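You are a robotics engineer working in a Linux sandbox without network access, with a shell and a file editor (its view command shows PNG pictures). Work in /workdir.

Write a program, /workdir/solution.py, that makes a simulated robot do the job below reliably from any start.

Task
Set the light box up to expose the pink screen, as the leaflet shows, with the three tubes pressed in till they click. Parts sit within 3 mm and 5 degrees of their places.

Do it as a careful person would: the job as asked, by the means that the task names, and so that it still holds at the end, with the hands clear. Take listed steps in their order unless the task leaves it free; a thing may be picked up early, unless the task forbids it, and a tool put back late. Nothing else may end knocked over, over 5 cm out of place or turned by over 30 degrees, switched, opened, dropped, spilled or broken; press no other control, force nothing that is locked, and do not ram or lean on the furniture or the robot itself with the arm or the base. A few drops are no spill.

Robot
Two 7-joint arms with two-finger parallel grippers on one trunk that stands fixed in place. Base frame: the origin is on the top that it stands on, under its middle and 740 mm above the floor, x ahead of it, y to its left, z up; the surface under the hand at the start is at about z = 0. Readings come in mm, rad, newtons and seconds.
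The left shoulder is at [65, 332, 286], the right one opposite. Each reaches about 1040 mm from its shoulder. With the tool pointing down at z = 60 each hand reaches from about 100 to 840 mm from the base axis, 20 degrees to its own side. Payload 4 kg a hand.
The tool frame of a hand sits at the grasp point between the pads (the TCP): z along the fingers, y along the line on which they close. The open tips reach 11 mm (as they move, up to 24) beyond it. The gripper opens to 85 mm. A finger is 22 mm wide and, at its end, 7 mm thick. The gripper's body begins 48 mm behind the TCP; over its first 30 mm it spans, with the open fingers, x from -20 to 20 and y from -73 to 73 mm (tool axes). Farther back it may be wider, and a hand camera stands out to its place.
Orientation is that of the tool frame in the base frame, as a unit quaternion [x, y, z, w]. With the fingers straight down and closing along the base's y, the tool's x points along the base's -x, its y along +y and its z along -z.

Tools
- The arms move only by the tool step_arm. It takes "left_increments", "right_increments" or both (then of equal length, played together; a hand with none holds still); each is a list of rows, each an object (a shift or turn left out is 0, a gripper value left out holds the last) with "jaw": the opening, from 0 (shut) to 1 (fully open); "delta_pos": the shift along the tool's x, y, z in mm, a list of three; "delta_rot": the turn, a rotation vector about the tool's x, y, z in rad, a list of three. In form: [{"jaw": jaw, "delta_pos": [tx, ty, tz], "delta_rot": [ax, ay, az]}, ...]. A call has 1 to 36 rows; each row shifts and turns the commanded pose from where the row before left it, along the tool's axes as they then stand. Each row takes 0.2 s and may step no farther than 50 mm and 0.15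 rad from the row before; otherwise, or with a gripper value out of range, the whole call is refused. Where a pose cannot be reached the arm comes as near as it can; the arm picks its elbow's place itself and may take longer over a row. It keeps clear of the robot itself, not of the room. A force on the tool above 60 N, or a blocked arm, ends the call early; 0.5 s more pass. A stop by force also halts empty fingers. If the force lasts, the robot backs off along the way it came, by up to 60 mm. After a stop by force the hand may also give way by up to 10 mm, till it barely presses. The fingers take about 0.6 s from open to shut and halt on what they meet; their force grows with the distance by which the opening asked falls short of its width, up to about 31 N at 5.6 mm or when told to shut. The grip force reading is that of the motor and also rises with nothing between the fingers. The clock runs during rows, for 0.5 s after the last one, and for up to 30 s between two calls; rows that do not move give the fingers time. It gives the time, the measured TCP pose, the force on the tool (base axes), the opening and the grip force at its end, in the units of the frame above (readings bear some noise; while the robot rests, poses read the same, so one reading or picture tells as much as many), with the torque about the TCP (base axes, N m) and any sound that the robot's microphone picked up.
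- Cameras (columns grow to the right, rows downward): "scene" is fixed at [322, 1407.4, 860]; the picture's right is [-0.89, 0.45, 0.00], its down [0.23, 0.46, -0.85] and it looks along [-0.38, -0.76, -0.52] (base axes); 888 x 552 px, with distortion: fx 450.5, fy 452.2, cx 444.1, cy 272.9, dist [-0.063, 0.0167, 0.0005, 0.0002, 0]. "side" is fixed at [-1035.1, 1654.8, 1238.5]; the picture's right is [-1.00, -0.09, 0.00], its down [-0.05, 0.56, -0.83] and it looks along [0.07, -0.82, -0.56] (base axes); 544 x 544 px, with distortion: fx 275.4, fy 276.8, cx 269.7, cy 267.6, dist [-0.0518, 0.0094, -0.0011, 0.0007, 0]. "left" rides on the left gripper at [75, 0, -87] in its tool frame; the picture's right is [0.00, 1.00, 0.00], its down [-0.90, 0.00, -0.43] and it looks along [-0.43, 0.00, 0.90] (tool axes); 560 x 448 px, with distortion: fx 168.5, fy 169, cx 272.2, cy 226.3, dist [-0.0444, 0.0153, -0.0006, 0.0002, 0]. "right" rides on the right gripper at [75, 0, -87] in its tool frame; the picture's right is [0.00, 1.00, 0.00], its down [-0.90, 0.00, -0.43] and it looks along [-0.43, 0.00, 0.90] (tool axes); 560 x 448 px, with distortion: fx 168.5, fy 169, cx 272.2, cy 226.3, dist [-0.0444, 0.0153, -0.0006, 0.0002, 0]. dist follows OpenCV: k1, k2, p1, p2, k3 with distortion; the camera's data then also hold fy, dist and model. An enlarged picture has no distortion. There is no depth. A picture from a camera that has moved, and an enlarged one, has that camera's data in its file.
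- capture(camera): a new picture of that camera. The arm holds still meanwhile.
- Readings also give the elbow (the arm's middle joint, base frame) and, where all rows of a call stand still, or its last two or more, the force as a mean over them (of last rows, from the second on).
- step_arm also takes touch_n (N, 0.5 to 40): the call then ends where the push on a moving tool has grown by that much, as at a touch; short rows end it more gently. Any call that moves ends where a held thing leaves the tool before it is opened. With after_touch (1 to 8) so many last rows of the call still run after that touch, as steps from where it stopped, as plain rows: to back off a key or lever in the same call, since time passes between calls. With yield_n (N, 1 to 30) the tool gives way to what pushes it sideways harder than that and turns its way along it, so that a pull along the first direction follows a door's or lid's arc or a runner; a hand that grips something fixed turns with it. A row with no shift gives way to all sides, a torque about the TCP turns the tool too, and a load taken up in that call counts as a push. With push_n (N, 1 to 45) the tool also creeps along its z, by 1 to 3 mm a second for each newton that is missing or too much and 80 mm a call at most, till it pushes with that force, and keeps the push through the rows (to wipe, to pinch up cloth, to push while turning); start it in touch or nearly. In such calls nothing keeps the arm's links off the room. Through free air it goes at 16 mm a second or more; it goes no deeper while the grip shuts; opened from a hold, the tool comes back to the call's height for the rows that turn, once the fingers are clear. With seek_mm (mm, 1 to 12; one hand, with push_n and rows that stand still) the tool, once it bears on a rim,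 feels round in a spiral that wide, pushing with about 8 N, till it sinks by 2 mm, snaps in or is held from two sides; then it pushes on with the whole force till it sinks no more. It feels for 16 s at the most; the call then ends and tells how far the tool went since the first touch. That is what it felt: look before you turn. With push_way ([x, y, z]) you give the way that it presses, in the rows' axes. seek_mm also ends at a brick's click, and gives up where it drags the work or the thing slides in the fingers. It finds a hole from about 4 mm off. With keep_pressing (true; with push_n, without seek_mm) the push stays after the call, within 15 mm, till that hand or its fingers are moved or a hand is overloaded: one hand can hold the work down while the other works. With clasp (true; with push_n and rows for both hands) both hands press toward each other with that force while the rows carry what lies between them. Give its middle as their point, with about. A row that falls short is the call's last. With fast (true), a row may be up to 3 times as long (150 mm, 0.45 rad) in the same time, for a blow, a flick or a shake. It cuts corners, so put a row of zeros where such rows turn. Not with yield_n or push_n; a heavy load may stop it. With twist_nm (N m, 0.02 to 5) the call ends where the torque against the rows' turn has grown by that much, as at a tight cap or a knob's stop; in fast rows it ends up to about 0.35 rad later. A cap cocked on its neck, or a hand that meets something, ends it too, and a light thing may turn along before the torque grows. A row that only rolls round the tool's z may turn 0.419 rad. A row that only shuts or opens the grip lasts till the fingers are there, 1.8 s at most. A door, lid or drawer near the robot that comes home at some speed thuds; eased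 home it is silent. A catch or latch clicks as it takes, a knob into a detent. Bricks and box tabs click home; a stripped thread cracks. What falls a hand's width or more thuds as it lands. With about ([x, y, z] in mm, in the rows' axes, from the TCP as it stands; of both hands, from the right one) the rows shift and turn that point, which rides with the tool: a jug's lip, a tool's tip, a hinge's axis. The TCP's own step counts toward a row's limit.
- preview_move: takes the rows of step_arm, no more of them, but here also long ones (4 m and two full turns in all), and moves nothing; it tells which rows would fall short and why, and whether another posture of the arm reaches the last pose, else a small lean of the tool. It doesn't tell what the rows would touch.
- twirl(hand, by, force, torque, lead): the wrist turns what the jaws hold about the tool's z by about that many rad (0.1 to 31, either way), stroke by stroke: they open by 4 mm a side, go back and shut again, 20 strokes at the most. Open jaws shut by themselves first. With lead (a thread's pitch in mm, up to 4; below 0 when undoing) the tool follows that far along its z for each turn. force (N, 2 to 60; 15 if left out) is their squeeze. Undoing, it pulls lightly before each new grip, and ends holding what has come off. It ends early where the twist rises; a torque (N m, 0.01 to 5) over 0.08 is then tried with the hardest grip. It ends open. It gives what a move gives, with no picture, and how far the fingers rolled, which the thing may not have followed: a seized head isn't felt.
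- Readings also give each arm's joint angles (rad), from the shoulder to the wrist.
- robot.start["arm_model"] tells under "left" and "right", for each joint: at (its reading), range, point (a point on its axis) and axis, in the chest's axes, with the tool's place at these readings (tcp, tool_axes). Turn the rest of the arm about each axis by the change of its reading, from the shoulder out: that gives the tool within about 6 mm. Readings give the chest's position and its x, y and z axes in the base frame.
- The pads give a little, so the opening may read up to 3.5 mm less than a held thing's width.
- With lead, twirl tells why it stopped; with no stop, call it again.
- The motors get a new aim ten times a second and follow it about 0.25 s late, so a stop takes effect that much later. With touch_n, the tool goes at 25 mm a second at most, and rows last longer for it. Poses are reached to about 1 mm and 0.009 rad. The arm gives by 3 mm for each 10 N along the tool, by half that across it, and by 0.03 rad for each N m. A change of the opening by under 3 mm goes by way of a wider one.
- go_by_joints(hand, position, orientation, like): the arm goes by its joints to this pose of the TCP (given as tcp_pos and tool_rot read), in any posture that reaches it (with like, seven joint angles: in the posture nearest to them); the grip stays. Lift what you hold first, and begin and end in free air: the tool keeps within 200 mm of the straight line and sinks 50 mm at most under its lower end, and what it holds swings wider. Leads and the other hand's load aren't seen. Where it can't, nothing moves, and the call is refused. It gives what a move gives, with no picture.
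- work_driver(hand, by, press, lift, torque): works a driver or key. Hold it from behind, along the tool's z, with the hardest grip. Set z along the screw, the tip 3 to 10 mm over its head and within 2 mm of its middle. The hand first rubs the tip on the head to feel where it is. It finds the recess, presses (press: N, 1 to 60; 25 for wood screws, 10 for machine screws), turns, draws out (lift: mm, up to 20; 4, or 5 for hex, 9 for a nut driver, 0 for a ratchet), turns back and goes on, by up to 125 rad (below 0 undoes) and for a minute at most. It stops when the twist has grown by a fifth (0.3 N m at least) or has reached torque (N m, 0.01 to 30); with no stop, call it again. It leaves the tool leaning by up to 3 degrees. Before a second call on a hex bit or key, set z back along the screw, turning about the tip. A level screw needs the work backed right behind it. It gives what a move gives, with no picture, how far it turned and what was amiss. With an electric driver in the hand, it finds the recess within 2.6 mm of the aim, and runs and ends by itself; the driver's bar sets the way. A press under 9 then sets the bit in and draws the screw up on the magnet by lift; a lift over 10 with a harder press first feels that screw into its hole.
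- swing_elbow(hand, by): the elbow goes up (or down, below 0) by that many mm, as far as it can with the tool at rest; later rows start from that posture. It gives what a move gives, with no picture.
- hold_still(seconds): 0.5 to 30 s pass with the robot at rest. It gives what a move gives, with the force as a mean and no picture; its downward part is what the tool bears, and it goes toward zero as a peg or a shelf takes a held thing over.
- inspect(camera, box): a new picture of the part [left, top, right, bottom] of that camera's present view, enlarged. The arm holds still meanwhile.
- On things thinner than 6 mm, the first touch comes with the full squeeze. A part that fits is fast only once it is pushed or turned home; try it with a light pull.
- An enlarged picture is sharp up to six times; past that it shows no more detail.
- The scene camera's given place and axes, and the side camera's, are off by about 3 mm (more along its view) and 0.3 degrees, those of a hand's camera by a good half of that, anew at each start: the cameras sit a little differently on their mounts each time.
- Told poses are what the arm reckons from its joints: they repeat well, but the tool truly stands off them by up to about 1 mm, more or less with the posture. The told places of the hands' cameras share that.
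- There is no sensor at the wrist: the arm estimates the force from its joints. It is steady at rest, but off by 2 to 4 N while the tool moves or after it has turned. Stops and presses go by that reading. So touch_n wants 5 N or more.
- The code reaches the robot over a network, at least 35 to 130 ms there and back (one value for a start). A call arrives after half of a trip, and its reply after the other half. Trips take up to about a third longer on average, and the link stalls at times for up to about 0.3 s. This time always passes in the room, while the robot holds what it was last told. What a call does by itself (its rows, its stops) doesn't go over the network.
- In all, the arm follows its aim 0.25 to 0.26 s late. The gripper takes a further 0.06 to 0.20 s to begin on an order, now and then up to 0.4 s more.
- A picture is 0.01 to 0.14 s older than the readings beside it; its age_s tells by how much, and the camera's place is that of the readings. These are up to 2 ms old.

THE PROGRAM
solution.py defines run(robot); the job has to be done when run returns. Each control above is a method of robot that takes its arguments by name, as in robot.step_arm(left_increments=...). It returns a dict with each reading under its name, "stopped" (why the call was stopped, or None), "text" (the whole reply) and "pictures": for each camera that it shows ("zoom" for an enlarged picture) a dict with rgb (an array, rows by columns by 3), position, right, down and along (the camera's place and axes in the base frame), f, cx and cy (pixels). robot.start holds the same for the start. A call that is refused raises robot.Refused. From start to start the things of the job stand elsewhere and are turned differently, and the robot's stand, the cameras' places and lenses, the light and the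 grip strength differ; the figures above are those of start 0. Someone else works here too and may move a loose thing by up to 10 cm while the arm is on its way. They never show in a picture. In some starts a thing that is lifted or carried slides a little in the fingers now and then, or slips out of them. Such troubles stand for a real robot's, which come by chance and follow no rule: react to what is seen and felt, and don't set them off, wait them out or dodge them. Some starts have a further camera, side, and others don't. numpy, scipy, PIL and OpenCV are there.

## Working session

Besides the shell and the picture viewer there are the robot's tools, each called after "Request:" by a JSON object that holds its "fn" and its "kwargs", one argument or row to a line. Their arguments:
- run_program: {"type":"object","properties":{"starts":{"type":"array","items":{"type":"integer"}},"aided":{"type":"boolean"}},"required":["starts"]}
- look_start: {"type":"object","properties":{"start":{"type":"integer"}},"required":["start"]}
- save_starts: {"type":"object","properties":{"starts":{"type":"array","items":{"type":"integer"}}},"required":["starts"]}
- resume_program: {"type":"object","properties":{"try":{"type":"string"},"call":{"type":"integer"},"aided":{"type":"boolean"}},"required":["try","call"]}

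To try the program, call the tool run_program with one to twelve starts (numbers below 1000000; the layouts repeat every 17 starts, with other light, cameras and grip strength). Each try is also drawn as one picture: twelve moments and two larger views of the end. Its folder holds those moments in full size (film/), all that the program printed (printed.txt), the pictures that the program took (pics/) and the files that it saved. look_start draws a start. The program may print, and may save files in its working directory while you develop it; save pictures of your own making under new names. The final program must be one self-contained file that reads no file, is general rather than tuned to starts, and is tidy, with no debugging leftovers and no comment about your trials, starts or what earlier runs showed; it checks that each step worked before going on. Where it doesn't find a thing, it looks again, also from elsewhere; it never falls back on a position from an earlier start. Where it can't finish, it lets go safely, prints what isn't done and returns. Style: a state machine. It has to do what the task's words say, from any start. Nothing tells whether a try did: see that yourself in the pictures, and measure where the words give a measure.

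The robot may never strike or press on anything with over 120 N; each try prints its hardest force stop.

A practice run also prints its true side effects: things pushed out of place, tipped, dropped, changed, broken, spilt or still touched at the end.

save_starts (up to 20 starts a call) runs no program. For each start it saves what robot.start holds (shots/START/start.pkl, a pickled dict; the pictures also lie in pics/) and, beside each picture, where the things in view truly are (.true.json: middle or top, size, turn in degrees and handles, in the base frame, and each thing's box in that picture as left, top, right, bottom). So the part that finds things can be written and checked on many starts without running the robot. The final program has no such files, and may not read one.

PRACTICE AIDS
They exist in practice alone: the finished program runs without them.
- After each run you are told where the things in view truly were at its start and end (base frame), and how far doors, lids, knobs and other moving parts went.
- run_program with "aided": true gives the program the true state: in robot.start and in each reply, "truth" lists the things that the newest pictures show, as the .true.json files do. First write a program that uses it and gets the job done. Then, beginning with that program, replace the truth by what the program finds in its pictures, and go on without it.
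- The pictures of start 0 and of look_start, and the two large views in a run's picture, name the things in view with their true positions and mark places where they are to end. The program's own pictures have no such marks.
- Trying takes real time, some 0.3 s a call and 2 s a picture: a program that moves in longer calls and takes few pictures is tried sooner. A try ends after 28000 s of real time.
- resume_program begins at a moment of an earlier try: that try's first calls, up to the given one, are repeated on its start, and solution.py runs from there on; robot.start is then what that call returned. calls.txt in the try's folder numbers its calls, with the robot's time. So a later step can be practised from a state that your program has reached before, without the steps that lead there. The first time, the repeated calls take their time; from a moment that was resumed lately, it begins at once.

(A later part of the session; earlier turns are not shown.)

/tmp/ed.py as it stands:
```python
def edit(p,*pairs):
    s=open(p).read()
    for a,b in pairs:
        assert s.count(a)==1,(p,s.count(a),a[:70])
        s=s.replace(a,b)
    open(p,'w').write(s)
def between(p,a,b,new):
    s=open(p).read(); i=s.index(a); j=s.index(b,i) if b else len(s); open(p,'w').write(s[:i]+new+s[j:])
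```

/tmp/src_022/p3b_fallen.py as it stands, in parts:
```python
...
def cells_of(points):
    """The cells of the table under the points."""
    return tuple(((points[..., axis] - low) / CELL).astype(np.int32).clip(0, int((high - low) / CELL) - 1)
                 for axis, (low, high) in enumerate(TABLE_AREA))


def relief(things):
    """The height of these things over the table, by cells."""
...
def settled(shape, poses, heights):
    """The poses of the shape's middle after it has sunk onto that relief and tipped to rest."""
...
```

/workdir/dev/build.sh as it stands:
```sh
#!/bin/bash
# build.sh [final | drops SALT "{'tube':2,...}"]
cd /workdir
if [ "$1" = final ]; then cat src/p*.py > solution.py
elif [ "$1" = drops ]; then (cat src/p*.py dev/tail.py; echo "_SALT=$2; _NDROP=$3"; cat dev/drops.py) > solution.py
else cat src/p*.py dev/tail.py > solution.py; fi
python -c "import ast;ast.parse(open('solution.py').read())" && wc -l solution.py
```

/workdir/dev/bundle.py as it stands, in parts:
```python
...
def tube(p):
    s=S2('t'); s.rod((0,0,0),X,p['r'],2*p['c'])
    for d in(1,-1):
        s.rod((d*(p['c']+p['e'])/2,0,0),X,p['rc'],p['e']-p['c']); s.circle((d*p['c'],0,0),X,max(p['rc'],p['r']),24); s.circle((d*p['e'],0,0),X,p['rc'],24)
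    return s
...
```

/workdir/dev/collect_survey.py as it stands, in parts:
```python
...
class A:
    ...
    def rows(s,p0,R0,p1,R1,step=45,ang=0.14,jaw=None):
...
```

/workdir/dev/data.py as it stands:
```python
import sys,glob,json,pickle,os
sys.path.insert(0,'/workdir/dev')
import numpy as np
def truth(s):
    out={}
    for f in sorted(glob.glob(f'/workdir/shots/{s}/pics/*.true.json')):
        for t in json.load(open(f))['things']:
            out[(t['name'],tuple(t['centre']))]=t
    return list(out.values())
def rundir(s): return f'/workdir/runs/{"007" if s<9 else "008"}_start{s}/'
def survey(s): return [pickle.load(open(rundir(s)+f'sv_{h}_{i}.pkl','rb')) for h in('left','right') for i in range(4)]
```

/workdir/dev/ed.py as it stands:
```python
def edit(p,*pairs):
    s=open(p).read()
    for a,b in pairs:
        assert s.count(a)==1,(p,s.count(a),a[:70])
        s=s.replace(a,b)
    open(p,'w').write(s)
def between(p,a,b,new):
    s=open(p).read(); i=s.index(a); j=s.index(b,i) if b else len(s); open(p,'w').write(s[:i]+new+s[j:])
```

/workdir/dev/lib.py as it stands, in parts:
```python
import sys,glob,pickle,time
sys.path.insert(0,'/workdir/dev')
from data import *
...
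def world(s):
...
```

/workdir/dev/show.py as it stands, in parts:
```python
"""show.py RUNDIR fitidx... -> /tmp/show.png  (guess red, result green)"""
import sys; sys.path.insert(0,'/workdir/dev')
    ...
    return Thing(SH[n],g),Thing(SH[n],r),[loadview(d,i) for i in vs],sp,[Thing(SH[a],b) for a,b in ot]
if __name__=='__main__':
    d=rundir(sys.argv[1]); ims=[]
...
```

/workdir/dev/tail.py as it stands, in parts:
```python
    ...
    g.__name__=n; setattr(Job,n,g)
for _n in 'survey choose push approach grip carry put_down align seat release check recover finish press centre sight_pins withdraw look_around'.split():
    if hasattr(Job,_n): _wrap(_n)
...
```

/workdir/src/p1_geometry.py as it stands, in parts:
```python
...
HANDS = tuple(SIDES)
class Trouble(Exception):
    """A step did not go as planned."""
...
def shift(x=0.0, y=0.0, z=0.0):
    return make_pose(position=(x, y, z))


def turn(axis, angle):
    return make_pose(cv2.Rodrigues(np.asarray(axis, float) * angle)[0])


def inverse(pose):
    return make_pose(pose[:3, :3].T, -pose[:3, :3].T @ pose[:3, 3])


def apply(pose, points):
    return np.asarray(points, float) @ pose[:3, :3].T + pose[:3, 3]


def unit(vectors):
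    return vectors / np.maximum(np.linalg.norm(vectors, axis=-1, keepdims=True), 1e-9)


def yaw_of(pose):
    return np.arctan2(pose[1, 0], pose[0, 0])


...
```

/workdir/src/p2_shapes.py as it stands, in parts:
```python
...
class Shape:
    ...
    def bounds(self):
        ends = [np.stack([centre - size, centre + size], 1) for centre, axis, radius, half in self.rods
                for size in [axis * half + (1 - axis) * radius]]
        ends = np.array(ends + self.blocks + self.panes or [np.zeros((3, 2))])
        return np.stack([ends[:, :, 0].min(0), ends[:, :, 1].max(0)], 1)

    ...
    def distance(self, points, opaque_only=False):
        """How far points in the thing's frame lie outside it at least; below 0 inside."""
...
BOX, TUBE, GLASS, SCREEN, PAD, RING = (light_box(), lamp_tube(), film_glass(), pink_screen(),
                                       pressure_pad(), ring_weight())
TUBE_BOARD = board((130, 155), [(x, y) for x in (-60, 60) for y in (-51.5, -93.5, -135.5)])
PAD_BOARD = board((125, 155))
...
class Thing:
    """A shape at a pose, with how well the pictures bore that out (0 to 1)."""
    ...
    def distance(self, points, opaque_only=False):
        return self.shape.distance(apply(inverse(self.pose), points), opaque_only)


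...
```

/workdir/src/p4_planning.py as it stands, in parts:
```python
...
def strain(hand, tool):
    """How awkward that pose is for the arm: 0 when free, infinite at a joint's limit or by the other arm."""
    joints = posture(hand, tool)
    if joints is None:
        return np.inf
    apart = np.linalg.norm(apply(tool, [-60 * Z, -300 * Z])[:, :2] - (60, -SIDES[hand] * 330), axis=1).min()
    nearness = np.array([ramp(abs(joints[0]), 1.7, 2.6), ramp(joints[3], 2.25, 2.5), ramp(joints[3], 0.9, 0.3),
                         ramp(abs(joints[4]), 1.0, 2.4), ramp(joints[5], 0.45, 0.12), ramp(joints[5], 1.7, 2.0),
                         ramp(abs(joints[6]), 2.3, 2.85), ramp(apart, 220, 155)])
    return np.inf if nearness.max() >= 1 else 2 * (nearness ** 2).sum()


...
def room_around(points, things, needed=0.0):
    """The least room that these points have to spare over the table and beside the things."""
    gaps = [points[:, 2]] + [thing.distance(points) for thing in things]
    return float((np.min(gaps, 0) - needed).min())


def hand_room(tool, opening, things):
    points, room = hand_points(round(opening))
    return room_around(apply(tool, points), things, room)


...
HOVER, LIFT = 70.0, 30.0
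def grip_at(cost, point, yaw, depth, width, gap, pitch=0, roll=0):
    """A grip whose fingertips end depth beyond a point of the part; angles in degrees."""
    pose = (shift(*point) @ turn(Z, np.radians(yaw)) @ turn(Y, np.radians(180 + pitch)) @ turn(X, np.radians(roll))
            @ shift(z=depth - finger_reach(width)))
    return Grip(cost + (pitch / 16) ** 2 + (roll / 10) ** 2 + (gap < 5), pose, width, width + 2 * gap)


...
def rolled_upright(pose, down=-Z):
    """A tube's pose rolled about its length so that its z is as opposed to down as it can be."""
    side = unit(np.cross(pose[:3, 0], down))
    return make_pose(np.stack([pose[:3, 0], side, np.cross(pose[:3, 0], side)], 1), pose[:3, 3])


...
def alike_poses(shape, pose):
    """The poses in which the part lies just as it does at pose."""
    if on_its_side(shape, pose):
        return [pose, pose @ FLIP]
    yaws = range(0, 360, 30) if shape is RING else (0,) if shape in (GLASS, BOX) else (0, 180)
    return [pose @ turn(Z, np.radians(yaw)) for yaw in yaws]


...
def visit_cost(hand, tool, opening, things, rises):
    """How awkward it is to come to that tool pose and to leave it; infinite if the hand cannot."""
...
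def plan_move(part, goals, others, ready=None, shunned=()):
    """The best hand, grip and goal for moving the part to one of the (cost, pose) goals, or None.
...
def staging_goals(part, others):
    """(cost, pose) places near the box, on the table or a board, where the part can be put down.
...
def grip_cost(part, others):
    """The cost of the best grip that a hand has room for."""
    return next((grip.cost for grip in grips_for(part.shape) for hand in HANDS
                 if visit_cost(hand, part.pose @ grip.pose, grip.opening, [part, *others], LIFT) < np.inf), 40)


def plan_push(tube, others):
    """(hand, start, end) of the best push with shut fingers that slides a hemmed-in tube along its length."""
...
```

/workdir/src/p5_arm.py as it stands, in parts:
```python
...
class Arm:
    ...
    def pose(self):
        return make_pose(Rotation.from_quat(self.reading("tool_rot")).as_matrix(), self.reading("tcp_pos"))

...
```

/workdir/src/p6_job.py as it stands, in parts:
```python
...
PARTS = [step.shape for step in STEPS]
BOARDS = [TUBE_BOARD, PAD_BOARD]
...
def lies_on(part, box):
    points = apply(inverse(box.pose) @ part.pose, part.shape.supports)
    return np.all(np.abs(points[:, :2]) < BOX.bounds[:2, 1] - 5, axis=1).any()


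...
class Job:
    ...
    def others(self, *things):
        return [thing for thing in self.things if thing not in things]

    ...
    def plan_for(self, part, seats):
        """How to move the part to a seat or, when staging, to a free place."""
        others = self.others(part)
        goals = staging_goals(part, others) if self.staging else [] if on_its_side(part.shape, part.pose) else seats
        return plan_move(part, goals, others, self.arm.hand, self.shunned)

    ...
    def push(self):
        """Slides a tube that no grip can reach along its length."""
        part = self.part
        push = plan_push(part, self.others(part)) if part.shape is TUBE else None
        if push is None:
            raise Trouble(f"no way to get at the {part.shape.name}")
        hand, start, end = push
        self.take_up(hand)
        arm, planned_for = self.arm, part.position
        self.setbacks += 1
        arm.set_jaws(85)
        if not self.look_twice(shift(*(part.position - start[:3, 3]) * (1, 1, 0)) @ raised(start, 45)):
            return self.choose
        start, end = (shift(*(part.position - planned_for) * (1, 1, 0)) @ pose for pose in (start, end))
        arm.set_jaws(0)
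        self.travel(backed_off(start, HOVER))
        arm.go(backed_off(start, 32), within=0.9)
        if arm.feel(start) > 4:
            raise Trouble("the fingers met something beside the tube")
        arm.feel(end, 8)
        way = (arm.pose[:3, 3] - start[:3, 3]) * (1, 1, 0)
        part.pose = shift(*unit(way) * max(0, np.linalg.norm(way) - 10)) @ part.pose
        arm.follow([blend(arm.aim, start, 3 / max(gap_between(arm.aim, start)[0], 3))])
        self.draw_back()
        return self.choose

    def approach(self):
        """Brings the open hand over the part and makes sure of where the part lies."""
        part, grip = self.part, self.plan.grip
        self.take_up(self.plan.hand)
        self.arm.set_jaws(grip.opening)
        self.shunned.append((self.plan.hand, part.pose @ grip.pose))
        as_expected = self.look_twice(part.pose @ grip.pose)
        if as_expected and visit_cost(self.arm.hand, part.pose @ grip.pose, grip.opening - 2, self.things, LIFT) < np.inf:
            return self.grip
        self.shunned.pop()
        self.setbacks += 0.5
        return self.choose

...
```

```bash
cd /workdir && nproc && cat > /tmp/mc.py <<'EOF'
import os; os.environ['OMP_NUM_THREADS']='1'; os.environ['OPENBLAS_NUM_THREADS']='1'
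import sys; sys.path.insert(0,'/workdir/dev')
from lib import *
import multiprocessing as mp
cv2.setNumThreads(1)
np.set_printoptions(suppress=True,precision=0)
def case(k):
    r=np.random.default_rng(k); s=k%17; W=world(s); box=[t for t in W if t.shape is BOX][0]
    tubes=[t for t in W if t.shape is TUBE]; n=r.integers(3); rows=list(r.permutation([44,-44])); rows=[0]+rows
    for t,row in zip(tubes[:n],rows): t.pose=box.pose@shift(0,row,30)
    t=tubes[n]; o=[x for x in W if x is not t]; H=relief(o)
    for _ in range(200):
        if k%3==0:   # rolled against a wall
            side=r.integers(3); gap=8+r.exponential(6); a=r.normal(0,0.15)
            gap+=72*abs(np.sin(a))
            p=[shift(r.uniform(-130,130),-85-gap)@turn(Z,a), shift(-120-gap,r.uniform(-110,110))@turn(Z,np.pi/2+a), shift(120+gap,r.uniform(-110,110))@turn(Z,np.pi/2+a)][side if side<2 else r.integers(3)]
            p=box.pose@p
        else: p=box.pose@shift(r.uniform(-230,90),r.uniform(-170,70))@turn(Z,r.uniform(0,6.3))
        p=settled(TUBE,p[None],H)[0]; p=rolled_upright(p@shift(*-TUBE.middle))
        P=apply(p,TUBE.skin)
        if abs(p[2,0])<0.75 and room_around(P,o)>-1.5 and (k%3 or p[2,3]<20): break
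    t.pose=p
    return W,t,o,box,[(0,q) for row in rows[n:] for q in alike_poses(TUBE,box.pose@shift(0,row,30))],n
def solve(k):
    W,t,o,box,seats,n=case(k); t0=time.time(); first=apply(inverse(box.pose),t.position); ang=np.degrees(yaw_of(inverse(box.pose)@t.pose))%180; tilt=np.degrees(np.arcsin(t.pose[2,0])); how=''
    for it in range(3):
        pl=plan_move(t,seats,o)
        if pl: how+=f'direct{pl.cost:.0f}'; break
        pl=plan_move(t,staging_goals(t,o),o)
        if pl: how+=f'stage{pl.cost:.0f}'; break
        pu=plan_push(t,o)
        if not pu: how+='NONE'; break
        how+='push '; t.pose=pu[3] if len(pu)>3 else shift(*unit(pu[2][:3,3]-pu[1][:3,3])*(np.linalg.norm(pu[2][:3,3]-pu[1][:3,3])-10))@t.pose
    else: how+='NONE'
    return k,how,first,ang,tilt,n,time.time()-t0
if __name__=='__main__':
    ks=[int(a) for a in sys.argv[1].split(',')] if ',' in sys.argv[1] else range(int(sys.argv[1]))
    with mp.Pool(os.cpu_count()) as P: R=P.map(solve,ks,1)
    import collections,re
    print(collections.Counter(re.sub(r'\d','',x[1]) for x in R),'max time',max(x[-1] for x in R))
    for k,how,p,a,tl,n,dt in R:
        if 'NONE' in how or ',' in sys.argv[1]: print(k,f'L{k%17}',how,p,f'yaw {a:.0f} tilt {tl:.0f} seated {n} {dt:.0f}s')
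EOF
time python /tmp/mc.py 150
```

```text
2
Counter({'direct': 125, 'stage': 12, 'NONE': 5, 'push stage': 3, 'push direct': 3, 'push NONE': 1, 'push push NONE': 1}) max time 51.62044644355774
9 L9 push NONE [  56. -106.    8.] yaw 6 tilt -0 seated 1 49s
39 L5 NONE [  21. -105.    8.] yaw 173 tilt -0 seated 2 15s
42 L8 NONE [-152.  105.   12.] yaw 97 tilt 3 seated 0 31s
72 L4 NONE [-148.  -42.    8.] yaw 76 tilt -0 seated 2 18s
81 L13 push push NONE [ -14. -107.    8.] yaw 5 tilt -0 seated 0 52s
111 L9 NONE [  70. -102.    8.] yaw 175 tilt -0 seated 1 13s
144 L8 NONE [ -53. -103.    8.] yaw 6 tilt -0 seated 0 16s
real	4m53.320s
user	9m33.173s
sys	0m0.745s
```

```bash
cd /workdir && cat > /tmp/plot.py <<'EOF'
import sys; sys.path.insert(0,'/tmp')
from mc import *
ims=[]
for k in map(int,sys.argv[1].split(',')):
    W,t,o,box,seats,n=case(k); H=relief(o); im=np.dstack([255-np.clip(H*3.2,0,230).astype(np.uint8)]*3)
    im[cells_of(apply(t.pose,TUBE.filling))]=(0,0,255)
    c=cells_of(box.position); im=im[10:260,c[1]-150:c[1]+150][::-1,::-1]; im=cv2.resize(im,None,fx=1.5,fy=1.5,interpolation=0); cv2.putText(im,str(k),(5,20),0,0.7,(255,0,0),2); ims.append(cv2.copyMakeBorder(im,1,1,1,1,0))
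while len(ims)%3: ims.append(ims[0]*0)
cv2.imwrite('/tmp/show.png',np.vstack([np.hstack(ims[i:i+3]) for i in range(0,len(ims),3)]))
EOF
python /tmp/plot.py 9,39,42,72,81,111,144
```

```text
(no output)
```

View /tmp/show.png

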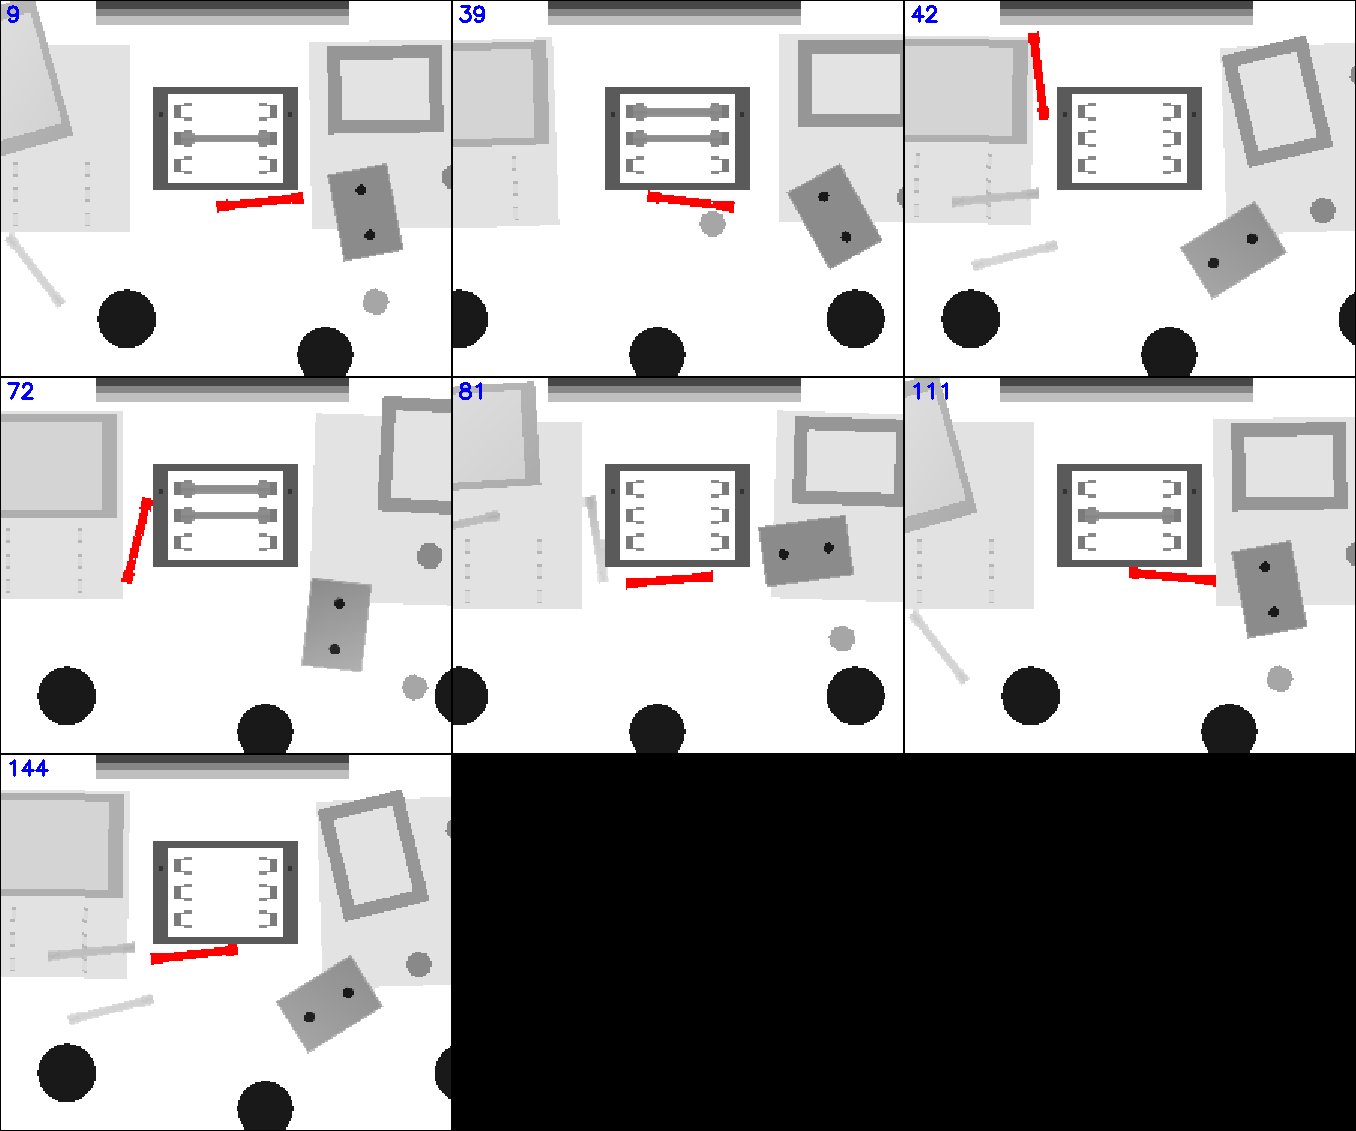

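```bash
cd /workdir && cat > /tmp/e.py <<'EOF'
import sys; sys.path.insert(0,'dev')
from ed import *
between('src/p4_planning.py','def plan_push(',None,'''def push_starts(flat, others):
    """(cost, hand, tool pose), the best first, of shut fingers behind the -x end of a tube that lies at flat."""
    starts = []
    for yaw, skew, aside, roll in itertools.product((0, 90, 180, 270), (0, 15, -15), (0, 5, -5, 9, -9, 12, -12),
                                                    (0, 10, -10, 20, -20)):
        behind = TUBE.bounds[0, 1] + (16 if yaw % 180 == 0 else 18) + abs(skew) / 8
        depth = 3 - abs(roll) / 6
        start = flat @ turn(X, np.radians(roll)) @ grip_at(0, (-behind, aside, 0), yaw + skew, depth, 0, 0).pose
        if hand_room(start, 0, others) > 0:
            cost = (aside / 6) ** 2 + abs(roll) / 10 + abs(skew) / 15 + (yaw % 180 > 0)
            starts += [(cost + visit_cost(hand, start, 0, others, LIFT), hand, start) for hand in HANDS]
    return sorted((start for start in starts if start[0] < np.inf), key=lambda start: start[0])


def plan_push(tube, others):
    """(hand, start, end) of the best push with shut fingers that slides a hemmed-in tube along its length."""
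    tall = [thing for thing in others if thing.shape not in (TUBE_BOARD, PAD_BOARD)]
    best = (np.inf, None)
    for way in (0, np.pi):
        flat = shift(*tube.position) @ turn(Z, yaw_of(tube.pose) + way)
        starts = push_starts(flat, others)[:12]
        for length in (40, 80, 120, 160) if starts else ():
            slide = [shift(*(share * length * flat[:3, 0])) for share in np.linspace(0, 1, 7)]
            if min(thing.distance(apply(step @ tube.pose, TUBE.skin)).min() for step in slide for thing in tall) < -1.5:
                break
            afterwards = length / 40 + grip_cost(Thing(TUBE, slide[-1] @ tube.pose), others)
            for cost, hand, start in starts:
                cost += afterwards + max(visit_cost(hand, step @ start, 0, others, LIFT) for step in slide[1:])
                best = min(best, (cost, (hand, start, slide[-1] @ start)), key=lambda pair: pair[0])
    return best[1]
''')
EOF
python /tmp/e.py && time python /tmp/mc.py 9,39,42,72,81,111,144
```

```text
Counter({'push direct': 3, 'NONE': 2, 'push NONE': 1, 'push push NONE': 1}) max time 50.83624887466431
9 L9 push NONE [  56. -106.    8.] yaw 6 tilt -0 seated 1 27s
39 L5 push direct5 [  21. -105.    8.] yaw 173 tilt -0 seated 2 14s
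42 L8 NONE [-152.  105.   12.] yaw 97 tilt 3 seated 0 10s
72 L4 push direct8 [-148.  -42.    8.] yaw 76 tilt -0 seated 2 16s
81 L13 push push NONE [ -14. -107.    8.] yaw 5 tilt -0 seated 0 51s
111 L9 NONE [  70. -102.    8.] yaw 175 tilt -0 seated 1 13s
144 L8 push direct3 [ -53. -103.    8.] yaw 6 tilt -0 seated 0 17s
real	1m19.431s
user	2m30.098s
sys	0m0.714s
```

```bash
cd /workdir && sed -i 's/ramp(apart, 220, 155)/ramp(apart, 210, 138)/' src/p4_planning.py && cat > /tmp/mc2.py <<'EOF'
import sys; sys.path.insert(0,'/tmp')
from mc import *
for k in map(int,sys.argv[1].split(',')):
    W,t,o,box,seats,n=case(k); print(k,t.position,np.degrees(yaw_of(t.pose)))
    for way in (0,np.pi):
        flat = shift(*t.position) @ turn(Z, yaw_of(t.pose) + way); st=push_starts(flat,o); print('  way',flat[:2,0]*10,len(st),[round(s[0],1) for s in st[:3]])
        tall=[x for x in o if x.shape not in BOARDS]
        for L in (40,80,120,160,200):
            q=shift(*L*flat[:3,0])@t.pose; print('     ',L,q[:2,3],min((round(x.distance(apply(q,TUBE.skin)).min()),x.shape.name) for x in tall),round(grip_cost(Thing(TUBE,q),o),1))
EOF
python /tmp/mc2.py 9,81,111,42
```

```text
9 [255. 109.   8.] -83.99153739186035
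  way [  1. -10.] 160 [np.float64(1.0), np.float64(1.0), np.float64(1.3)]
      40 [259.  69.] (6, 'light box') 40
      80 [264.  29.] (-7, 'pad') 40
      120 [268. -11.] (-7, 'pad') 40
      160 [272. -50.] (-7, 'pad') 40
      200 [276. -90.] (-7, 'pad') 40
  way [-1. 10.] 10 [np.float64(6.0), np.float64(6.1), np.float64(7.0)]
      40 [251. 149.] (9, 'light box') 40
      80 [247. 188.] (14, 'light box') 10.0
      120 [243. 228.] (18, 'light box') 4.7
      160 [239. 268.] (22, 'light box') 3.0
      200 [234. 308.] (26, 'light box') 0.0
81 [254. -21.   8.] -85.32141799367656
  way [  1. -10.] 319 [np.float64(1.0), np.float64(1.0), np.float64(1.0)]
      40 [257. -60.] (5, 'light box') 40
      80 [ 260. -100.] (3, 'light box') 40
      120 [ 264. -140.] (-7, 'pad') 40
      160 [ 267. -180.] (-7, 'pad') 40
      200 [ 270. -220.] (-7, 'pad') 40
  way [-1. 10.] 84 [np.float64(2.7), np.float64(2.7), np.float64(2.7)]
      40 [250.  19.] (-2, 'tube') 40
      80 [247.  59.] (-1, 'tube') 5.6
      120 [244.  99.] (-1, 'tube') 0.3
      160 [241. 139.] (-2, 'tube') 3.8
      200 [237. 179.] (11, 'tube') 11.0
111 [259.  95.   8.] -95.30843799935204
  way [ -1. -10.] 28 [np.float64(4.4), np.float64(4.4), np.float64(6.2)]
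      40 [255.  56.] (-2, 'pad') 40
      80 [252.  16.] (-7, 'pad') 4.4
      120 [248. -24.] (-7, 'pad') 11.7
      160 [244. -64.] (-7, 'pad') 40
      200 [ 241. -104.] (-7, 'pad') 40
  way [ 1. 10.] 8 [np.float64(6.0), np.float64(6.0), np.float64(6.0)]
      40 [263. 135.] (-1, 'light box') 40
      80 [267. 175.] (-5, 'light box') 40
      120 [270. 215.] (-8, 'light box') 40
      160 [274. 255.] (-7, 'light box') 7.8
      200 [278. 295.] (-7, 'light box') 2.5
42 [466. 217.  12.] 7.364667664845783
  way [10.  1.] 158 [np.float64(1.7), np.float64(1.9), np.float64(1.9)]
      40 [505. 223.] (-12, 'leaflet') 40
      80 [545. 228.] (-24, 'leaflet') 40
      120 [585. 233.] (-24, 'leaflet') 40
      160 [624. 238.] (-24, 'leaflet') 40
      200 [664. 243.] (-23, 'leaflet') 40
  way [-10.  -1.] 0 []
      40 [426. 212.] (8, 'film glass') 40
      80 [386. 207.] (5, 'light box') 40
      120 [347. 202.] (0, 'light box') 40
      160 [307. 197.] (0, 'light box') 6.1
      200 [267. 192.] (0, 'light box') 0.9
```

```bash
cd /workdir && cat > /tmp/e.py <<'EOF'
import sys; sys.path.insert(0,'dev')
from ed import *
edit('src/p4_planning.py',
('LIFT) < np.inf), 40)','LIFT) < np.inf), np.inf)'),
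('if thing.shape not in (TUBE_BOARD, PAD_BOARD)]','if thing.shape not in (TUBE_BOARD, PAD_BOARD, TUBE)]'),
('for length in (40, 80, 120, 160) if starts else ():','for length in (40, 80, 120, 160, 200) if starts else ():'))
edit('src/p6_job.py',
('''        if push is None:
            raise Trouble(f"no way to get at the {part.shape.name}")
''','''        if push is None:
            return self.make_room
'''),
('''    def approach(self):
''','''    def make_room(self):
        """Plans to put aside a loose neighbour of a part that cannot be got at."""
        stuck = self.part
        points = apply(stuck.pose, stuck.shape.skin)
        loose = [thing for thing in self.others(stuck, *self.seated) if thing.shape in PARTS]
        for part in sorted(loose, key=lambda thing: thing.distance(points).min())[:2]:
            self.plan, self.part = self.plan_for(part, []), part
            if self.plan:
                return self.approach
        raise Trouble(f"no way to get at the {stuck.shape.name}")

    def approach(self):
'''))
edit('dev/tail.py',("press centre sight_pins","press centre make_room sight_pins"))
edit('/tmp/mc.py',("        if not pu: how+='NONE'; break\n","""        if not pu:
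            P=apply(t.pose,TUBE.skin); L=sorted([x for x in o if x.shape in PARTS and not (x.shape is TUBE and lies_on(x,box))],key=lambda x:x.distance(P).min())[:2]
            for x in L:
                oo=[y for y in W if y is not x]; pl=plan_move(x,staging_goals(x,oo),oo)
                if pl: x.pose=pl.goal; how+='room:'+x.shape.name+' '; break
            else: how+='NONE'; break
            continue
"""),("range(3):\n        pl","range(4):\n        pl"))
EOF
python /tmp/e.py && time python /tmp/mc.py 9,39,42,72,81,111,144
```

```text
Counter({'push direct': 4, 'room:pad room:pad room:pad room:pad NONE': 1, 'room:film glass direct': 1, 'room:pad stage': 1}) max time 84.70176768302917
9 L9 room:pad room:pad room:pad room:pad NONE [  56. -106.    8.] yaw 6 tilt -0 seated 1 85s
39 L5 push direct5 [  21. -105.    8.] yaw 173 tilt -0 seated 2 14s
42 L8 room:film glass direct2 [-152.  105.   12.] yaw 97 tilt 3 seated 0 11s
72 L4 push direct7 [-148.  -42.    8.] yaw 76 tilt -0 seated 2 15s
81 L13 push direct7 [ -14. -107.    8.] yaw 5 tilt -0 seated 0 33s
111 L9 room:pad stage14 [  70. -102.    8.] yaw 175 tilt -0 seated 1 24s
144 L8 push direct3 [ -53. -103.    8.] yaw 6 tilt -0 seated 0 21s
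real	1m47.213s
user	3m21.481s
sys	0m0.749s
```

```bash
cd /workdir && dev/build.sh
```

```text
1926 solution.py
```

Request:
{"fn": "run_program", "kwargs": {
  "starts": [17,18,20,21,22,24,27,30]
}}

```text
start 17: the program ran to its end; ended at 549 s after 370 calls; force stops 0; side effects: none; picture: runs/025_start17/film.png
truly, at the start (base frame, mm): framed film glass middle [399.0, 382.0, 17.0], turned -86.0 degrees; coated screen middle [435.0, -228.0, 21.0], turned -87.0 degrees; pressure pad middle [286.0, -204.0, 43.0], turned 104.0 degrees; ring weight middle [61.0, -139.0, 14.0], turned 61.0 degrees; ring weight middle [214.0, -54.0, 14.0], turned -136.0 degrees; lamp tube middle [167.0, 48.0, 8.0], turned -167.0 degrees; lamp tube middle [135.0, 196.0, 8.0], turned 49.0 degrees; lamp tube middle [219.0, 374.0, 17.0], turned 148.0 degrees; light box leaflet middle [644.0, 140.0, 133.0], turned -89.0 degrees; tube board middle [334.0, 377.0, 12.0], turned -86.0 degrees; light box middle [361.0, 65.0, 33.0], turned -90.0 degrees; pad board middle [360.0, -232.0, 5.0], turned -87.0 degrees; blue t-shirt middle [380.0, 682.0, 36.0], its own corners (two of the hem, then the upper outer ends) [[301.0, 682.0, 2.0], [373.0, 693.0, 2.0], [428.0, 590.0, 1.0], [326.0, 765.0, 1.0]], the middle of its top edge [463.0, 669.0, 5.0], 19% lying open
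truly, at the end (base frame, mm): framed film glass middle [360.0, 66.0, 60.0], turned -90.0 degrees; coated screen middle [360.0, 66.0, 69.0], turned 90.0 degrees; pressure pad middle [360.0, 66.0, 92.0], turned 90.0 degrees; ring weight middle [359.0, 28.0, 100.0], turned 157.0 degrees; ring weight middle [360.0, 104.0, 100.0], turned -47.0 degrees; lamp tube middle [361.0, 65.0, 30.0], turned 90.0 degrees; lamp tube middle [405.0, 65.0, 30.0], turned 90.0 degrees; lamp tube middle [317.0, 65.0, 30.0], turned -90.0 degrees; white tray middle [98.0, -630.0, 18.0], turned -90.0 degrees; folded blue t-shirt middle [130.0, 795.0, 31.0], turned -89.0 degrees; folded blue t-shirt middle [140.0, 799.0, 10.0], turned -91.0 degrees; folded green shorts middle [367.0, -620.0, 24.0], turned -89.0 degrees; folded green shorts middle [359.0, -623.0, 8.0], turned -91.0 degrees; blue t-shirt middle [380.0, 682.0, 36.0], its own corners (two of the hem, then the upper outer ends) [[301.0, 682.0, 2.0], [373.0, 693.0, 2.0], [428.0, 590.0, 1.0], [326.0, 765.0, 1.0]], the middle of its top edge [463.0, 669.0, 5.0], 19% lying open
the tube is in place
the tube is in place
the tube is in place
the film glass is in place
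the screen is in place
the pad is in place
the ring is in place
the ring is in place
the light box is set up

start 18: the program ran to its end; ended at 713 s after 442 calls; force stops 0; side effects: none; picture: runs/025_start18/film.png
truly, at the start (base frame, mm): framed film glass middle [437.0, 342.0, 17.0], turned 97.0 degrees; coated screen middle [429.0, -204.0, 21.0], turned -87.0 degrees; pressure pad middle [142.0, -185.0, 40.0], turned -147.0 degrees; ring weight middle [193.0, -316.0, 20.0], turned -14.0 degrees; ring weight middle [313.0, -343.0, 21.0], turned -37.0 degrees; lamp tube middle [217.0, 265.0, 17.0], turned -24.0 degrees; lamp tube middle [148.0, 137.0, 8.0], turned 114.0 degrees; lamp tube middle [157.0, 400.0, 13.0], turned 1.0 degrees; yellow towel middle [618.0, -311.0, 26.0], its own corners [[628.0, -323.0, 3.0], [631.0, -421.0, 28.0], [616.0, -394.0, 52.0], [680.0, -198.0, 10.0]], 21% lying open; pad board middle [354.0, -208.0, 5.0], turned -87.0 degrees; light box leaflet middle [652.0, 47.0, 133.0], turned -90.0 degrees; light box middle [361.0, 65.0, 33.0], turned -90.0 degrees; tube board middle [354.0, 368.0, 12.0], turned -88.0 degrees
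truly, at the end (base frame, mm): framed film glass middle [362.0, 64.0, 60.0], turned -90.0 degrees; coated screen middle [361.0, 64.0, 69.0], turned 90.0 degrees; pressure pad middle [362.0, 64.0, 92.0], turned -90.0 degrees; ring weight middle [363.0, 26.0, 100.0], turned 172.0 degrees; ring weight middle [362.0, 102.0, 100.0], turned 82.0 degrees; lamp tube middle [361.0, 65.0, 30.0], turned 90.0 degrees; lamp tube middle [317.0, 65.0, 30.0], turned -90.0 degrees; white tray middle [98.0, -630.0, 18.0], turned -90.0 degrees; folded blue t-shirt middle [130.0, 795.0, 31.0], turned -89.0 degrees; folded blue t-shirt middle [140.0, 799.0, 10.0], turned -91.0 degrees; folded green shorts middle [367.0, -620.0, 24.0], turned -89.0 degrees; folded green shorts middle [359.0, -623.0, 8.0], turned -91.0 degrees; blue t-shirt middle [380.0, 682.0, 36.0], its own corners (two of the hem, then the upper outer ends) [[301.0, 683.0, 2.0], [373.0, 693.0, 2.0], [427.0, 590.0, 1.0], [325.0, 765.0, 1.0]], the middle of its top edge [463.0, 669.0, 5.0], 19% lying open
the tube is in place
the tube is in place
align: the tube cannot be made out in the fingers
the tube is in place
the film glass is in place
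the screen is in place
the pad is in place
the ring is in place
the ring is in place
the light box is set up

start 20: the program ran to its end; ended at 775 s after 493 calls; force stops 0; side effects: none; picture: runs/025_start20/film.png
truly, at the start (base frame, mm): framed film glass middle [431.0, 380.0, 17.0], turned -90.0 degrees; coated screen middle [436.0, -225.0, 21.0], turned -90.0 degrees; pressure pad middle [271.0, -181.0, 43.0], turned -90.0 degrees; ring weight middle [154.0, -105.0, 14.0], turned -64.0 degrees; ring weight middle [74.0, -119.0, 14.0], turned -26.0 degrees; lamp tube middle [197.0, 290.0, 15.0], turned -163.0 degrees; lamp tube middle [155.0, 69.0, 8.0], turned 140.0 degrees; lamp tube middle [147.0, 375.0, 8.0], turned -81.0 degrees; pad board middle [361.0, -225.0, 5.0], turned -90.0 degrees; light box leaflet middle [641.0, 65.0, 133.0], turned -90.0 degrees; tube board middle [366.0, 381.0, 12.0], turned -90.0 degrees; light box middle [361.0, 65.0, 33.0], turned -90.0 degrees; yellow towel middle [618.0, -311.0, 26.0], its own corners [[628.0, -323.0, 3.0], [631.0, -421.0, 28.0], [616.0, -394.0, 52.0], [680.0, -198.0, 10.0]], 21% lying open; blue t-shirt middle [380.0, 682.0, 36.0], its own corners (two of the hem, then the upper outer ends) [[301.0, 683.0, 2.0], [373.0, 693.0, 2.0], [427.0, 590.0, 1.0], [325.0, 765.0, 1.0]], the middle of its top edge [463.0, 669.0, 5.0], 19% lying open
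truly, at the end (base frame, mm): framed film glass middle [360.0, 66.0, 60.0], turned -90.0 degrees; coated screen middle [360.0, 66.0, 69.0], turned -90.0 degrees; pressure pad middle [361.0, 66.0, 92.0], turned -90.0 degrees; ring weight middle [361.0, 104.0, 100.0], turned 23.0 degrees; ring weight middle [360.0, 28.0, 100.0], turned 67.0 degrees; lamp tube middle [317.0, 65.0, 30.0], turned 90.0 degrees; white tray middle [98.0, -630.0, 18.0], turned -90.0 degrees; folded blue t-shirt middle [130.0, 795.0, 31.0], turned -89.0 degrees; folded blue t-shirt middle [140.0, 799.0, 10.0], turned -91.0 degrees; folded green shorts middle [367.0, -620.0, 24.0], turned -89.0 degrees; folded green shorts middle [359.0, -623.0, 8.0], turned -91.0 degrees; blue t-shirt middle [380.0, 682.0, 36.0], its own corners (two of the hem, then the upper outer ends) [[301.0, 683.0, 2.0], [373.0, 693.0, 2.0], [427.0, 590.0, 1.0], [325.0, 765.0, 1.0]], the middle of its top edge [463.0, 669.0, 5.0], 19% lying open
the tube is in place
the tube is in place
carry: the tube has left the fingers
recover: stopped in row 1 (left hand): the held thing left the tool; the commanded pose is now the measured one
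seat: the tube stopped short of its seat
seat: the tube stopped short of its seat
the tube is in place
the film glass is in place
carry: stopped in row 34 (right hand): the held thing left the tool; the commanded pose is now the measured one
the screen is in place
the pad is in place
the ring is in place
the ring is in place
the light box is set up

start 21: the program ran to its end; ended at 554 s after 382 calls; force stops 0; side effects: none; picture: runs/025_start21/film.png
truly, at the start (base frame, mm): framed film glass middle [444.0, 368.0, 17.0], turned -90.0 degrees; coated screen middle [461.0, -264.0, 21.0], turned -3.0 degrees; pressure pad middle [177.0, -119.0, 40.0], turned 174.0 degrees; ring weight middle [74.0, -249.0, 14.0], turned 89.0 degrees; ring weight middle [294.0, -274.0, 23.0], turned 75.0 degrees; lamp tube middle [245.0, 370.0, 23.0], turned -90.0 degrees; lamp tube middle [171.0, 371.0, 8.0], turned -76.0 degrees; lamp tube middle [234.0, 110.0, 8.0], turned 104.0 degrees; pad board middle [371.0, -206.0, 5.0], turned -92.0 degrees; light box middle [361.0, 65.0, 33.0], turned -90.0 degrees; light box leaflet middle [648.0, 70.0, 133.0], turned -90.0 degrees; tube board middle [379.0, 369.0, 12.0], turned -90.0 degrees; yellow towel middle [618.0, -311.0, 26.0], its own corners [[628.0, -323.0, 3.0], [631.0, -422.0, 28.0], [616.0, -395.0, 52.0], [680.0, -198.0, 10.0]], 21% lying open; blue t-shirt middle [380.0, 682.0, 36.0], its own corners (two of the hem, then the upper outer ends) [[301.0, 682.0, 2.0], [373.0, 693.0, 2.0], [428.0, 590.0, 1.0], [326.0, 765.0, 1.0]], the middle of its top edge [463.0, 669.0, 5.0], 19% lying open
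truly, at the end (base frame, mm): framed film glass middle [361.0, 66.0, 60.0], turned -90.0 degrees; coated screen middle [361.0, 66.0, 69.0], turned 90.0 degrees; pressure pad middle [362.0, 65.0, 92.0], turned 91.0 degrees; ring weight middle [362.0, 28.0, 100.0], turned -22.0 degrees; ring weight middle [362.0, 103.0, 100.0], turned 158.0 degrees; lamp tube middle [361.0, 65.0, 30.0], turned -90.0 degrees; lamp tube middle [317.0, 65.0, 31.0], turned 91.0 degrees; lamp tube middle [405.0, 65.0, 30.0], turned 90.0 degrees; white tray middle [98.0, -630.0, 18.0], turned -90.0 degrees; folded blue t-shirt middle [130.0, 795.0, 31.0], turned -89.0 degrees; folded blue t-shirt middle [140.0, 799.0, 10.0], turned -91.0 degrees; folded green shorts middle [367.0, -620.0, 24.0], turned -89.0 degrees; folded green shorts middle [359.0, -623.0, 8.0], turned -91.0 degrees; blue t-shirt middle [380.0, 682.0, 36.0], its own corners (two of the hem, then the upper outer ends) [[301.0, 682.0, 2.0], [373.0, 693.0, 2.0], [428.0, 590.0, 1.0], [326.0, 765.0, 1.0]], the middle of its top edge [463.0, 669.0, 5.0], 19% lying open
the tube is in place
the tube is in place
the tube is in place
the film glass is in place
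the screen is in place
the pad is in place
the ring is in place
the ring is in place
the light box is set up

start 22: the program ran to its end; ended at 565 s after 394 calls; force stops 0; side effects: none; picture: runs/025_start22/film.png
truly, at the start (base frame, mm): framed film glass middle [434.0, 303.0, 17.0], turned -88.0 degrees; coated screen middle [453.0, -331.0, 21.0], turned -90.0 degrees; pressure pad middle [231.0, -296.0, 43.0], turned -151.0 degrees; ring weight middle [219.0, -92.0, 14.0], turned 45.0 degrees; ring weight middle [263.0, -421.0, 23.0], turned -123.0 degrees; lamp tube middle [190.0, 264.0, 8.0], turned -90.0 degrees; lamp tube middle [277.0, 297.0, 23.0], turned -88.0 degrees; lamp tube middle [145.0, 82.0, 8.0], turned 156.0 degrees; light box middle [361.0, -35.0, 33.0], turned -90.0 degrees; light box leaflet middle [648.0, -30.0, 133.0], turned -90.0 degrees; tube board middle [369.0, 300.0, 12.0], turned -88.0 degrees; pad board middle [378.0, -330.0, 5.0], turned -90.0 degrees; yellow towel middle [618.0, -411.0, 26.0], its own corners [[628.0, -423.0, 3.0], [631.0, -521.0, 28.0], [616.0, -494.0, 52.0], [680.0, -298.0, 10.0]], 21% lying open
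truly, at the end (base frame, mm): framed film glass middle [361.0, -34.0, 60.0], turned -90.0 degrees; coated screen middle [361.0, -34.0, 69.0], turned 90.0 degrees; pressure pad middle [361.0, -33.0, 92.0], turned -90.0 degrees; ring weight middle [361.0, 5.0, 100.0], turned 124.0 degrees; ring weight middle [361.0, -71.0, 100.0], turned -32.0 degrees; lamp tube middle [405.0, -35.0, 30.0], turned 90.0 degrees; lamp tube middle [361.0, -35.0, 30.0], turned -90.0 degrees; folded blue t-shirt middle [130.0, 695.0, 31.0], turned -89.0 degrees; folded blue t-shirt middle [140.0, 699.0, 10.0], turned -91.0 degrees; white tray middle [98.0, -730.0, 18.0], turned -90.0 degrees; blue t-shirt middle [380.0, 582.0, 36.0], its own corners (two of the hem, then the upper outer ends) [[301.0, 583.0, 2.0], [373.0, 593.0, 2.0], [427.0, 490.0, 1.0], [325.0, 665.0, 1.0]], the middle of its top edge [463.0, 569.0, 5.0], 19% lying open
the tube is in place
the tube is in place
the tube is in place
the film glass is in place
the screen is in place
the pad is in place
the ring is in place
the ring is in place
the light box is set up

start 24: the program ran to its end; ended at 602 s after 396 calls; force stops 0; side effects: none; picture: runs/025_start24/film.png
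truly, at the start (base frame, mm): framed film glass middle [496.0, 316.0, 17.0], turned 14.0 degrees; coated screen middle [413.0, -388.0, 21.0], turned -106.0 degrees; pressure pad middle [220.0, -305.0, 43.0], turned 9.0 degrees; ring weight middle [233.0, -154.0, 14.0], turned 28.0 degrees; ring weight middle [237.0, -454.0, 23.0], turned -140.0 degrees; lamp tube middle [176.0, 97.0, 8.0], turned -100.0 degrees; lamp tube middle [175.0, 238.0, 14.0], turned -147.0 degrees; lamp tube middle [412.0, 96.0, 8.0], turned 0.0 degrees; pad board middle [341.0, -367.0, 5.0], turned -106.0 degrees; yellow towel middle [618.0, -411.0, 26.0], its own corners [[628.0, -423.0, 3.0], [631.0, -521.0, 28.0], [616.0, -494.0, 52.0], [680.0, -298.0, 10.0]], 21% lying open; light box middle [361.0, -35.0, 33.0], turned -90.0 degrees; light box leaflet middle [648.0, -30.0, 133.0], turned -90.0 degrees; tube board middle [362.0, 255.0, 12.0], turned -90.0 degrees
truly, at the end (base frame, mm): framed film glass middle [361.0, -34.0, 60.0], turned -90.0 degrees; coated screen middle [361.0, -34.0, 69.0], turned 90.0 degrees; pressure pad middle [361.0, -34.0, 92.0], turned 90.0 degrees; ring weight middle [362.0, 5.0, 100.0], turned 118.0 degrees; ring weight middle [362.0, -71.0, 100.0], turned -50.0 degrees; lamp tube middle [361.0, -35.0, 30.0], turned -90.0 degrees; folded blue t-shirt middle [130.0, 695.0, 31.0], turned -89.0 degrees; folded blue t-shirt middle [140.0, 699.0, 10.0], turned -91.0 degrees; white tray middle [98.0, -730.0, 18.0], turned -90.0 degrees; blue t-shirt middle [380.0, 582.0, 36.0], its own corners (two of the hem, then the upper outer ends) [[301.0, 583.0, 2.0], [373.0, 593.0, 2.0], [427.0, 490.0, 1.0], [325.0, 665.0, 1.0]], the middle of its top edge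 [463.0, 569.0, 5.0], 19% lying open
the tube is in place
the tube is in place
the tube is in place
the film glass is in place
the screen is in place
the pad is in place
the ring is in place
the ring is in place
the light box is set up

start 27: the program ran to its end; ended at 809 s after 498 calls; force stops 0; side effects: none; picture: runs/025_start27/film.png
truly, at the start (base frame, mm): framed film glass middle [499.0, 480.0, 17.0], turned -179.0 degrees; coated screen middle [442.0, -161.0, 21.0], turned -95.0 degrees; pressure pad middle [238.0, -86.0, 43.0], turned 19.0 degrees; ring weight middle [182.0, 72.0, 14.0], turned -72.0 degrees; ring weight middle [48.0, -188.0, 14.0], turned 57.0 degrees; lamp tube middle [376.0, 308.0, 8.0], turned 179.0 degrees; lamp tube middle [269.0, 455.0, 23.0], turned -90.0 degrees; lamp tube middle [181.0, 463.0, 13.0], turned -58.0 degrees; light box middle [361.0, 165.0, 33.0], turned -90.0 degrees; tube board middle [362.0, 455.0, 12.0], turned -90.0 degrees; pad board middle [367.0, -154.0, 5.0], turned -95.0 degrees; light box leaflet middle [648.0, 170.0, 133.0], turned -90.0 degrees; blue t-shirt middle [380.0, 782.0, 36.0], its own corners (two of the hem, then the upper outer ends) [[301.0, 782.0, 2.0], [373.0, 793.0, 2.0], [428.0, 690.0, 1.0], [326.0, 865.0, 1.0]], the middle of its top edge [463.0, 769.0, 5.0], 19% lying open; yellow towel middle [618.0, -211.0, 26.0], its own corners [[628.0, -223.0, 3.0], [631.0, -322.0, 28.0], [616.0, -295.0, 52.0], [680.0, -98.0, 10.0]], 21% lying open
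truly, at the end (base frame, mm): framed film glass middle [361.0, 166.0, 60.0], turned -90.0 degrees; coated screen middle [361.0, 166.0, 69.0], turned 90.0 degrees; pressure pad middle [361.0, 166.0, 92.0], turned -90.0 degrees; ring weight middle [361.0, 128.0, 100.0], turned -98.0 degrees; ring weight middle [361.0, 204.0, 100.0], turned -23.0 degrees; lamp tube middle [317.0, 165.0, 30.0], turned -90.0 degrees; lamp tube middle [361.0, 165.0, 30.0], turned 90.0 degrees; lamp tube middle [405.0, 165.0, 30.0], turned 90.0 degrees; white tray middle [98.0, -530.0, 18.0], turned -90.0 degrees; folded green shorts middle [367.0, -520.0, 24.0], turned -89.0 degrees; folded green shorts middle [359.0, -523.0, 8.0], turned -91.0 degrees; tube board middle [362.0, 455.0, 12.0], turned -90.0 degrees
the tube is in place
the tube is in place
the tube is in place
the film glass is in place
the screen is in place
the pad is in place
grip: stopped in row 5 (right hand): the held thing left the tool; the commanded pose is now the measured one
the ring is in place
the ring is in place
the light box is set up

start 30: the program ran to its end; ended at 584 s after 402 calls; force stops 0; side effects: none; picture: runs/025_start30/film.png
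truly, at the start (base frame, mm): framed film glass middle [491.0, 319.0, 16.0], turned -86.0 degrees; coated screen middle [451.0, -323.0, 21.0], turned -92.0 degrees; pressure pad middle [302.0, -248.0, 43.0], turned 98.0 degrees; ring weight middle [233.0, -453.0, 20.0], turned -174.0 degrees; ring weight middle [156.0, -308.0, 14.0], turned 76.0 degrees; lamp tube middle [161.0, 171.0, 8.0], turned -67.0 degrees; lamp tube middle [321.0, 100.0, 8.0], turned -171.0 degrees; lamp tube middle [346.0, 333.0, 17.0], turned 103.0 degrees; light box middle [361.0, -35.0, 33.0], turned -90.0 degrees; light box leaflet middle [648.0, -30.0, 133.0], turned -90.0 degrees; pad board middle [376.0, -321.0, 5.0], turned -92.0 degrees; tube board middle [362.0, 255.0, 12.0], turned -90.0 degrees; yellow towel middle [618.0, -411.0, 26.0], its own corners [[628.0, -423.0, 3.0], [631.0, -521.0, 28.0], [616.0, -494.0, 52.0], [680.0, -298.0, 10.0]], 21% lying open
truly, at the end (base frame, mm): framed film glass middle [360.0, -34.0, 60.0], turned -90.0 degrees; coated screen middle [361.0, -34.0, 69.0], turned 90.0 degrees; pressure pad middle [361.0, -35.0, 92.0], turned -90.0 degrees; ring weight middle [360.0, -73.0, 100.0], turned 97.0 degrees; ring weight middle [361.0, 3.0, 100.0], turned -8.0 degrees; lamp tube middle [361.0, -35.0, 31.0], turned -90.0 degrees; lamp tube middle [317.0, -35.0, 30.0], turned 90.0 degrees; lamp tube middle [405.0, -35.0, 30.0], turned -90.0 degrees; folded blue t-shirt middle [130.0, 695.0, 31.0], turned -89.0 degrees; folded blue t-shirt middle [140.0, 699.0, 10.0], turned -91.0 degrees; white tray middle [98.0, -730.0, 18.0], turned -90.0 degrees; blue t-shirt middle [380.0, 582.0, 36.0], its own corners (two of the hem, then the upper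 outer ends) [[301.0, 583.0, 2.0], [373.0, 593.0, 2.0], [427.0, 490.0, 1.0], [325.0, 665.0, 1.0]], the middle of its top edge [463.0, 569.0, 5.0], 19% lying open
the tube is in place
the tube is in place
the tube is in place
the film glass is in place
the screen is in place
the pad is in place
the ring is in place
the ring is in place
the light box is set up
```

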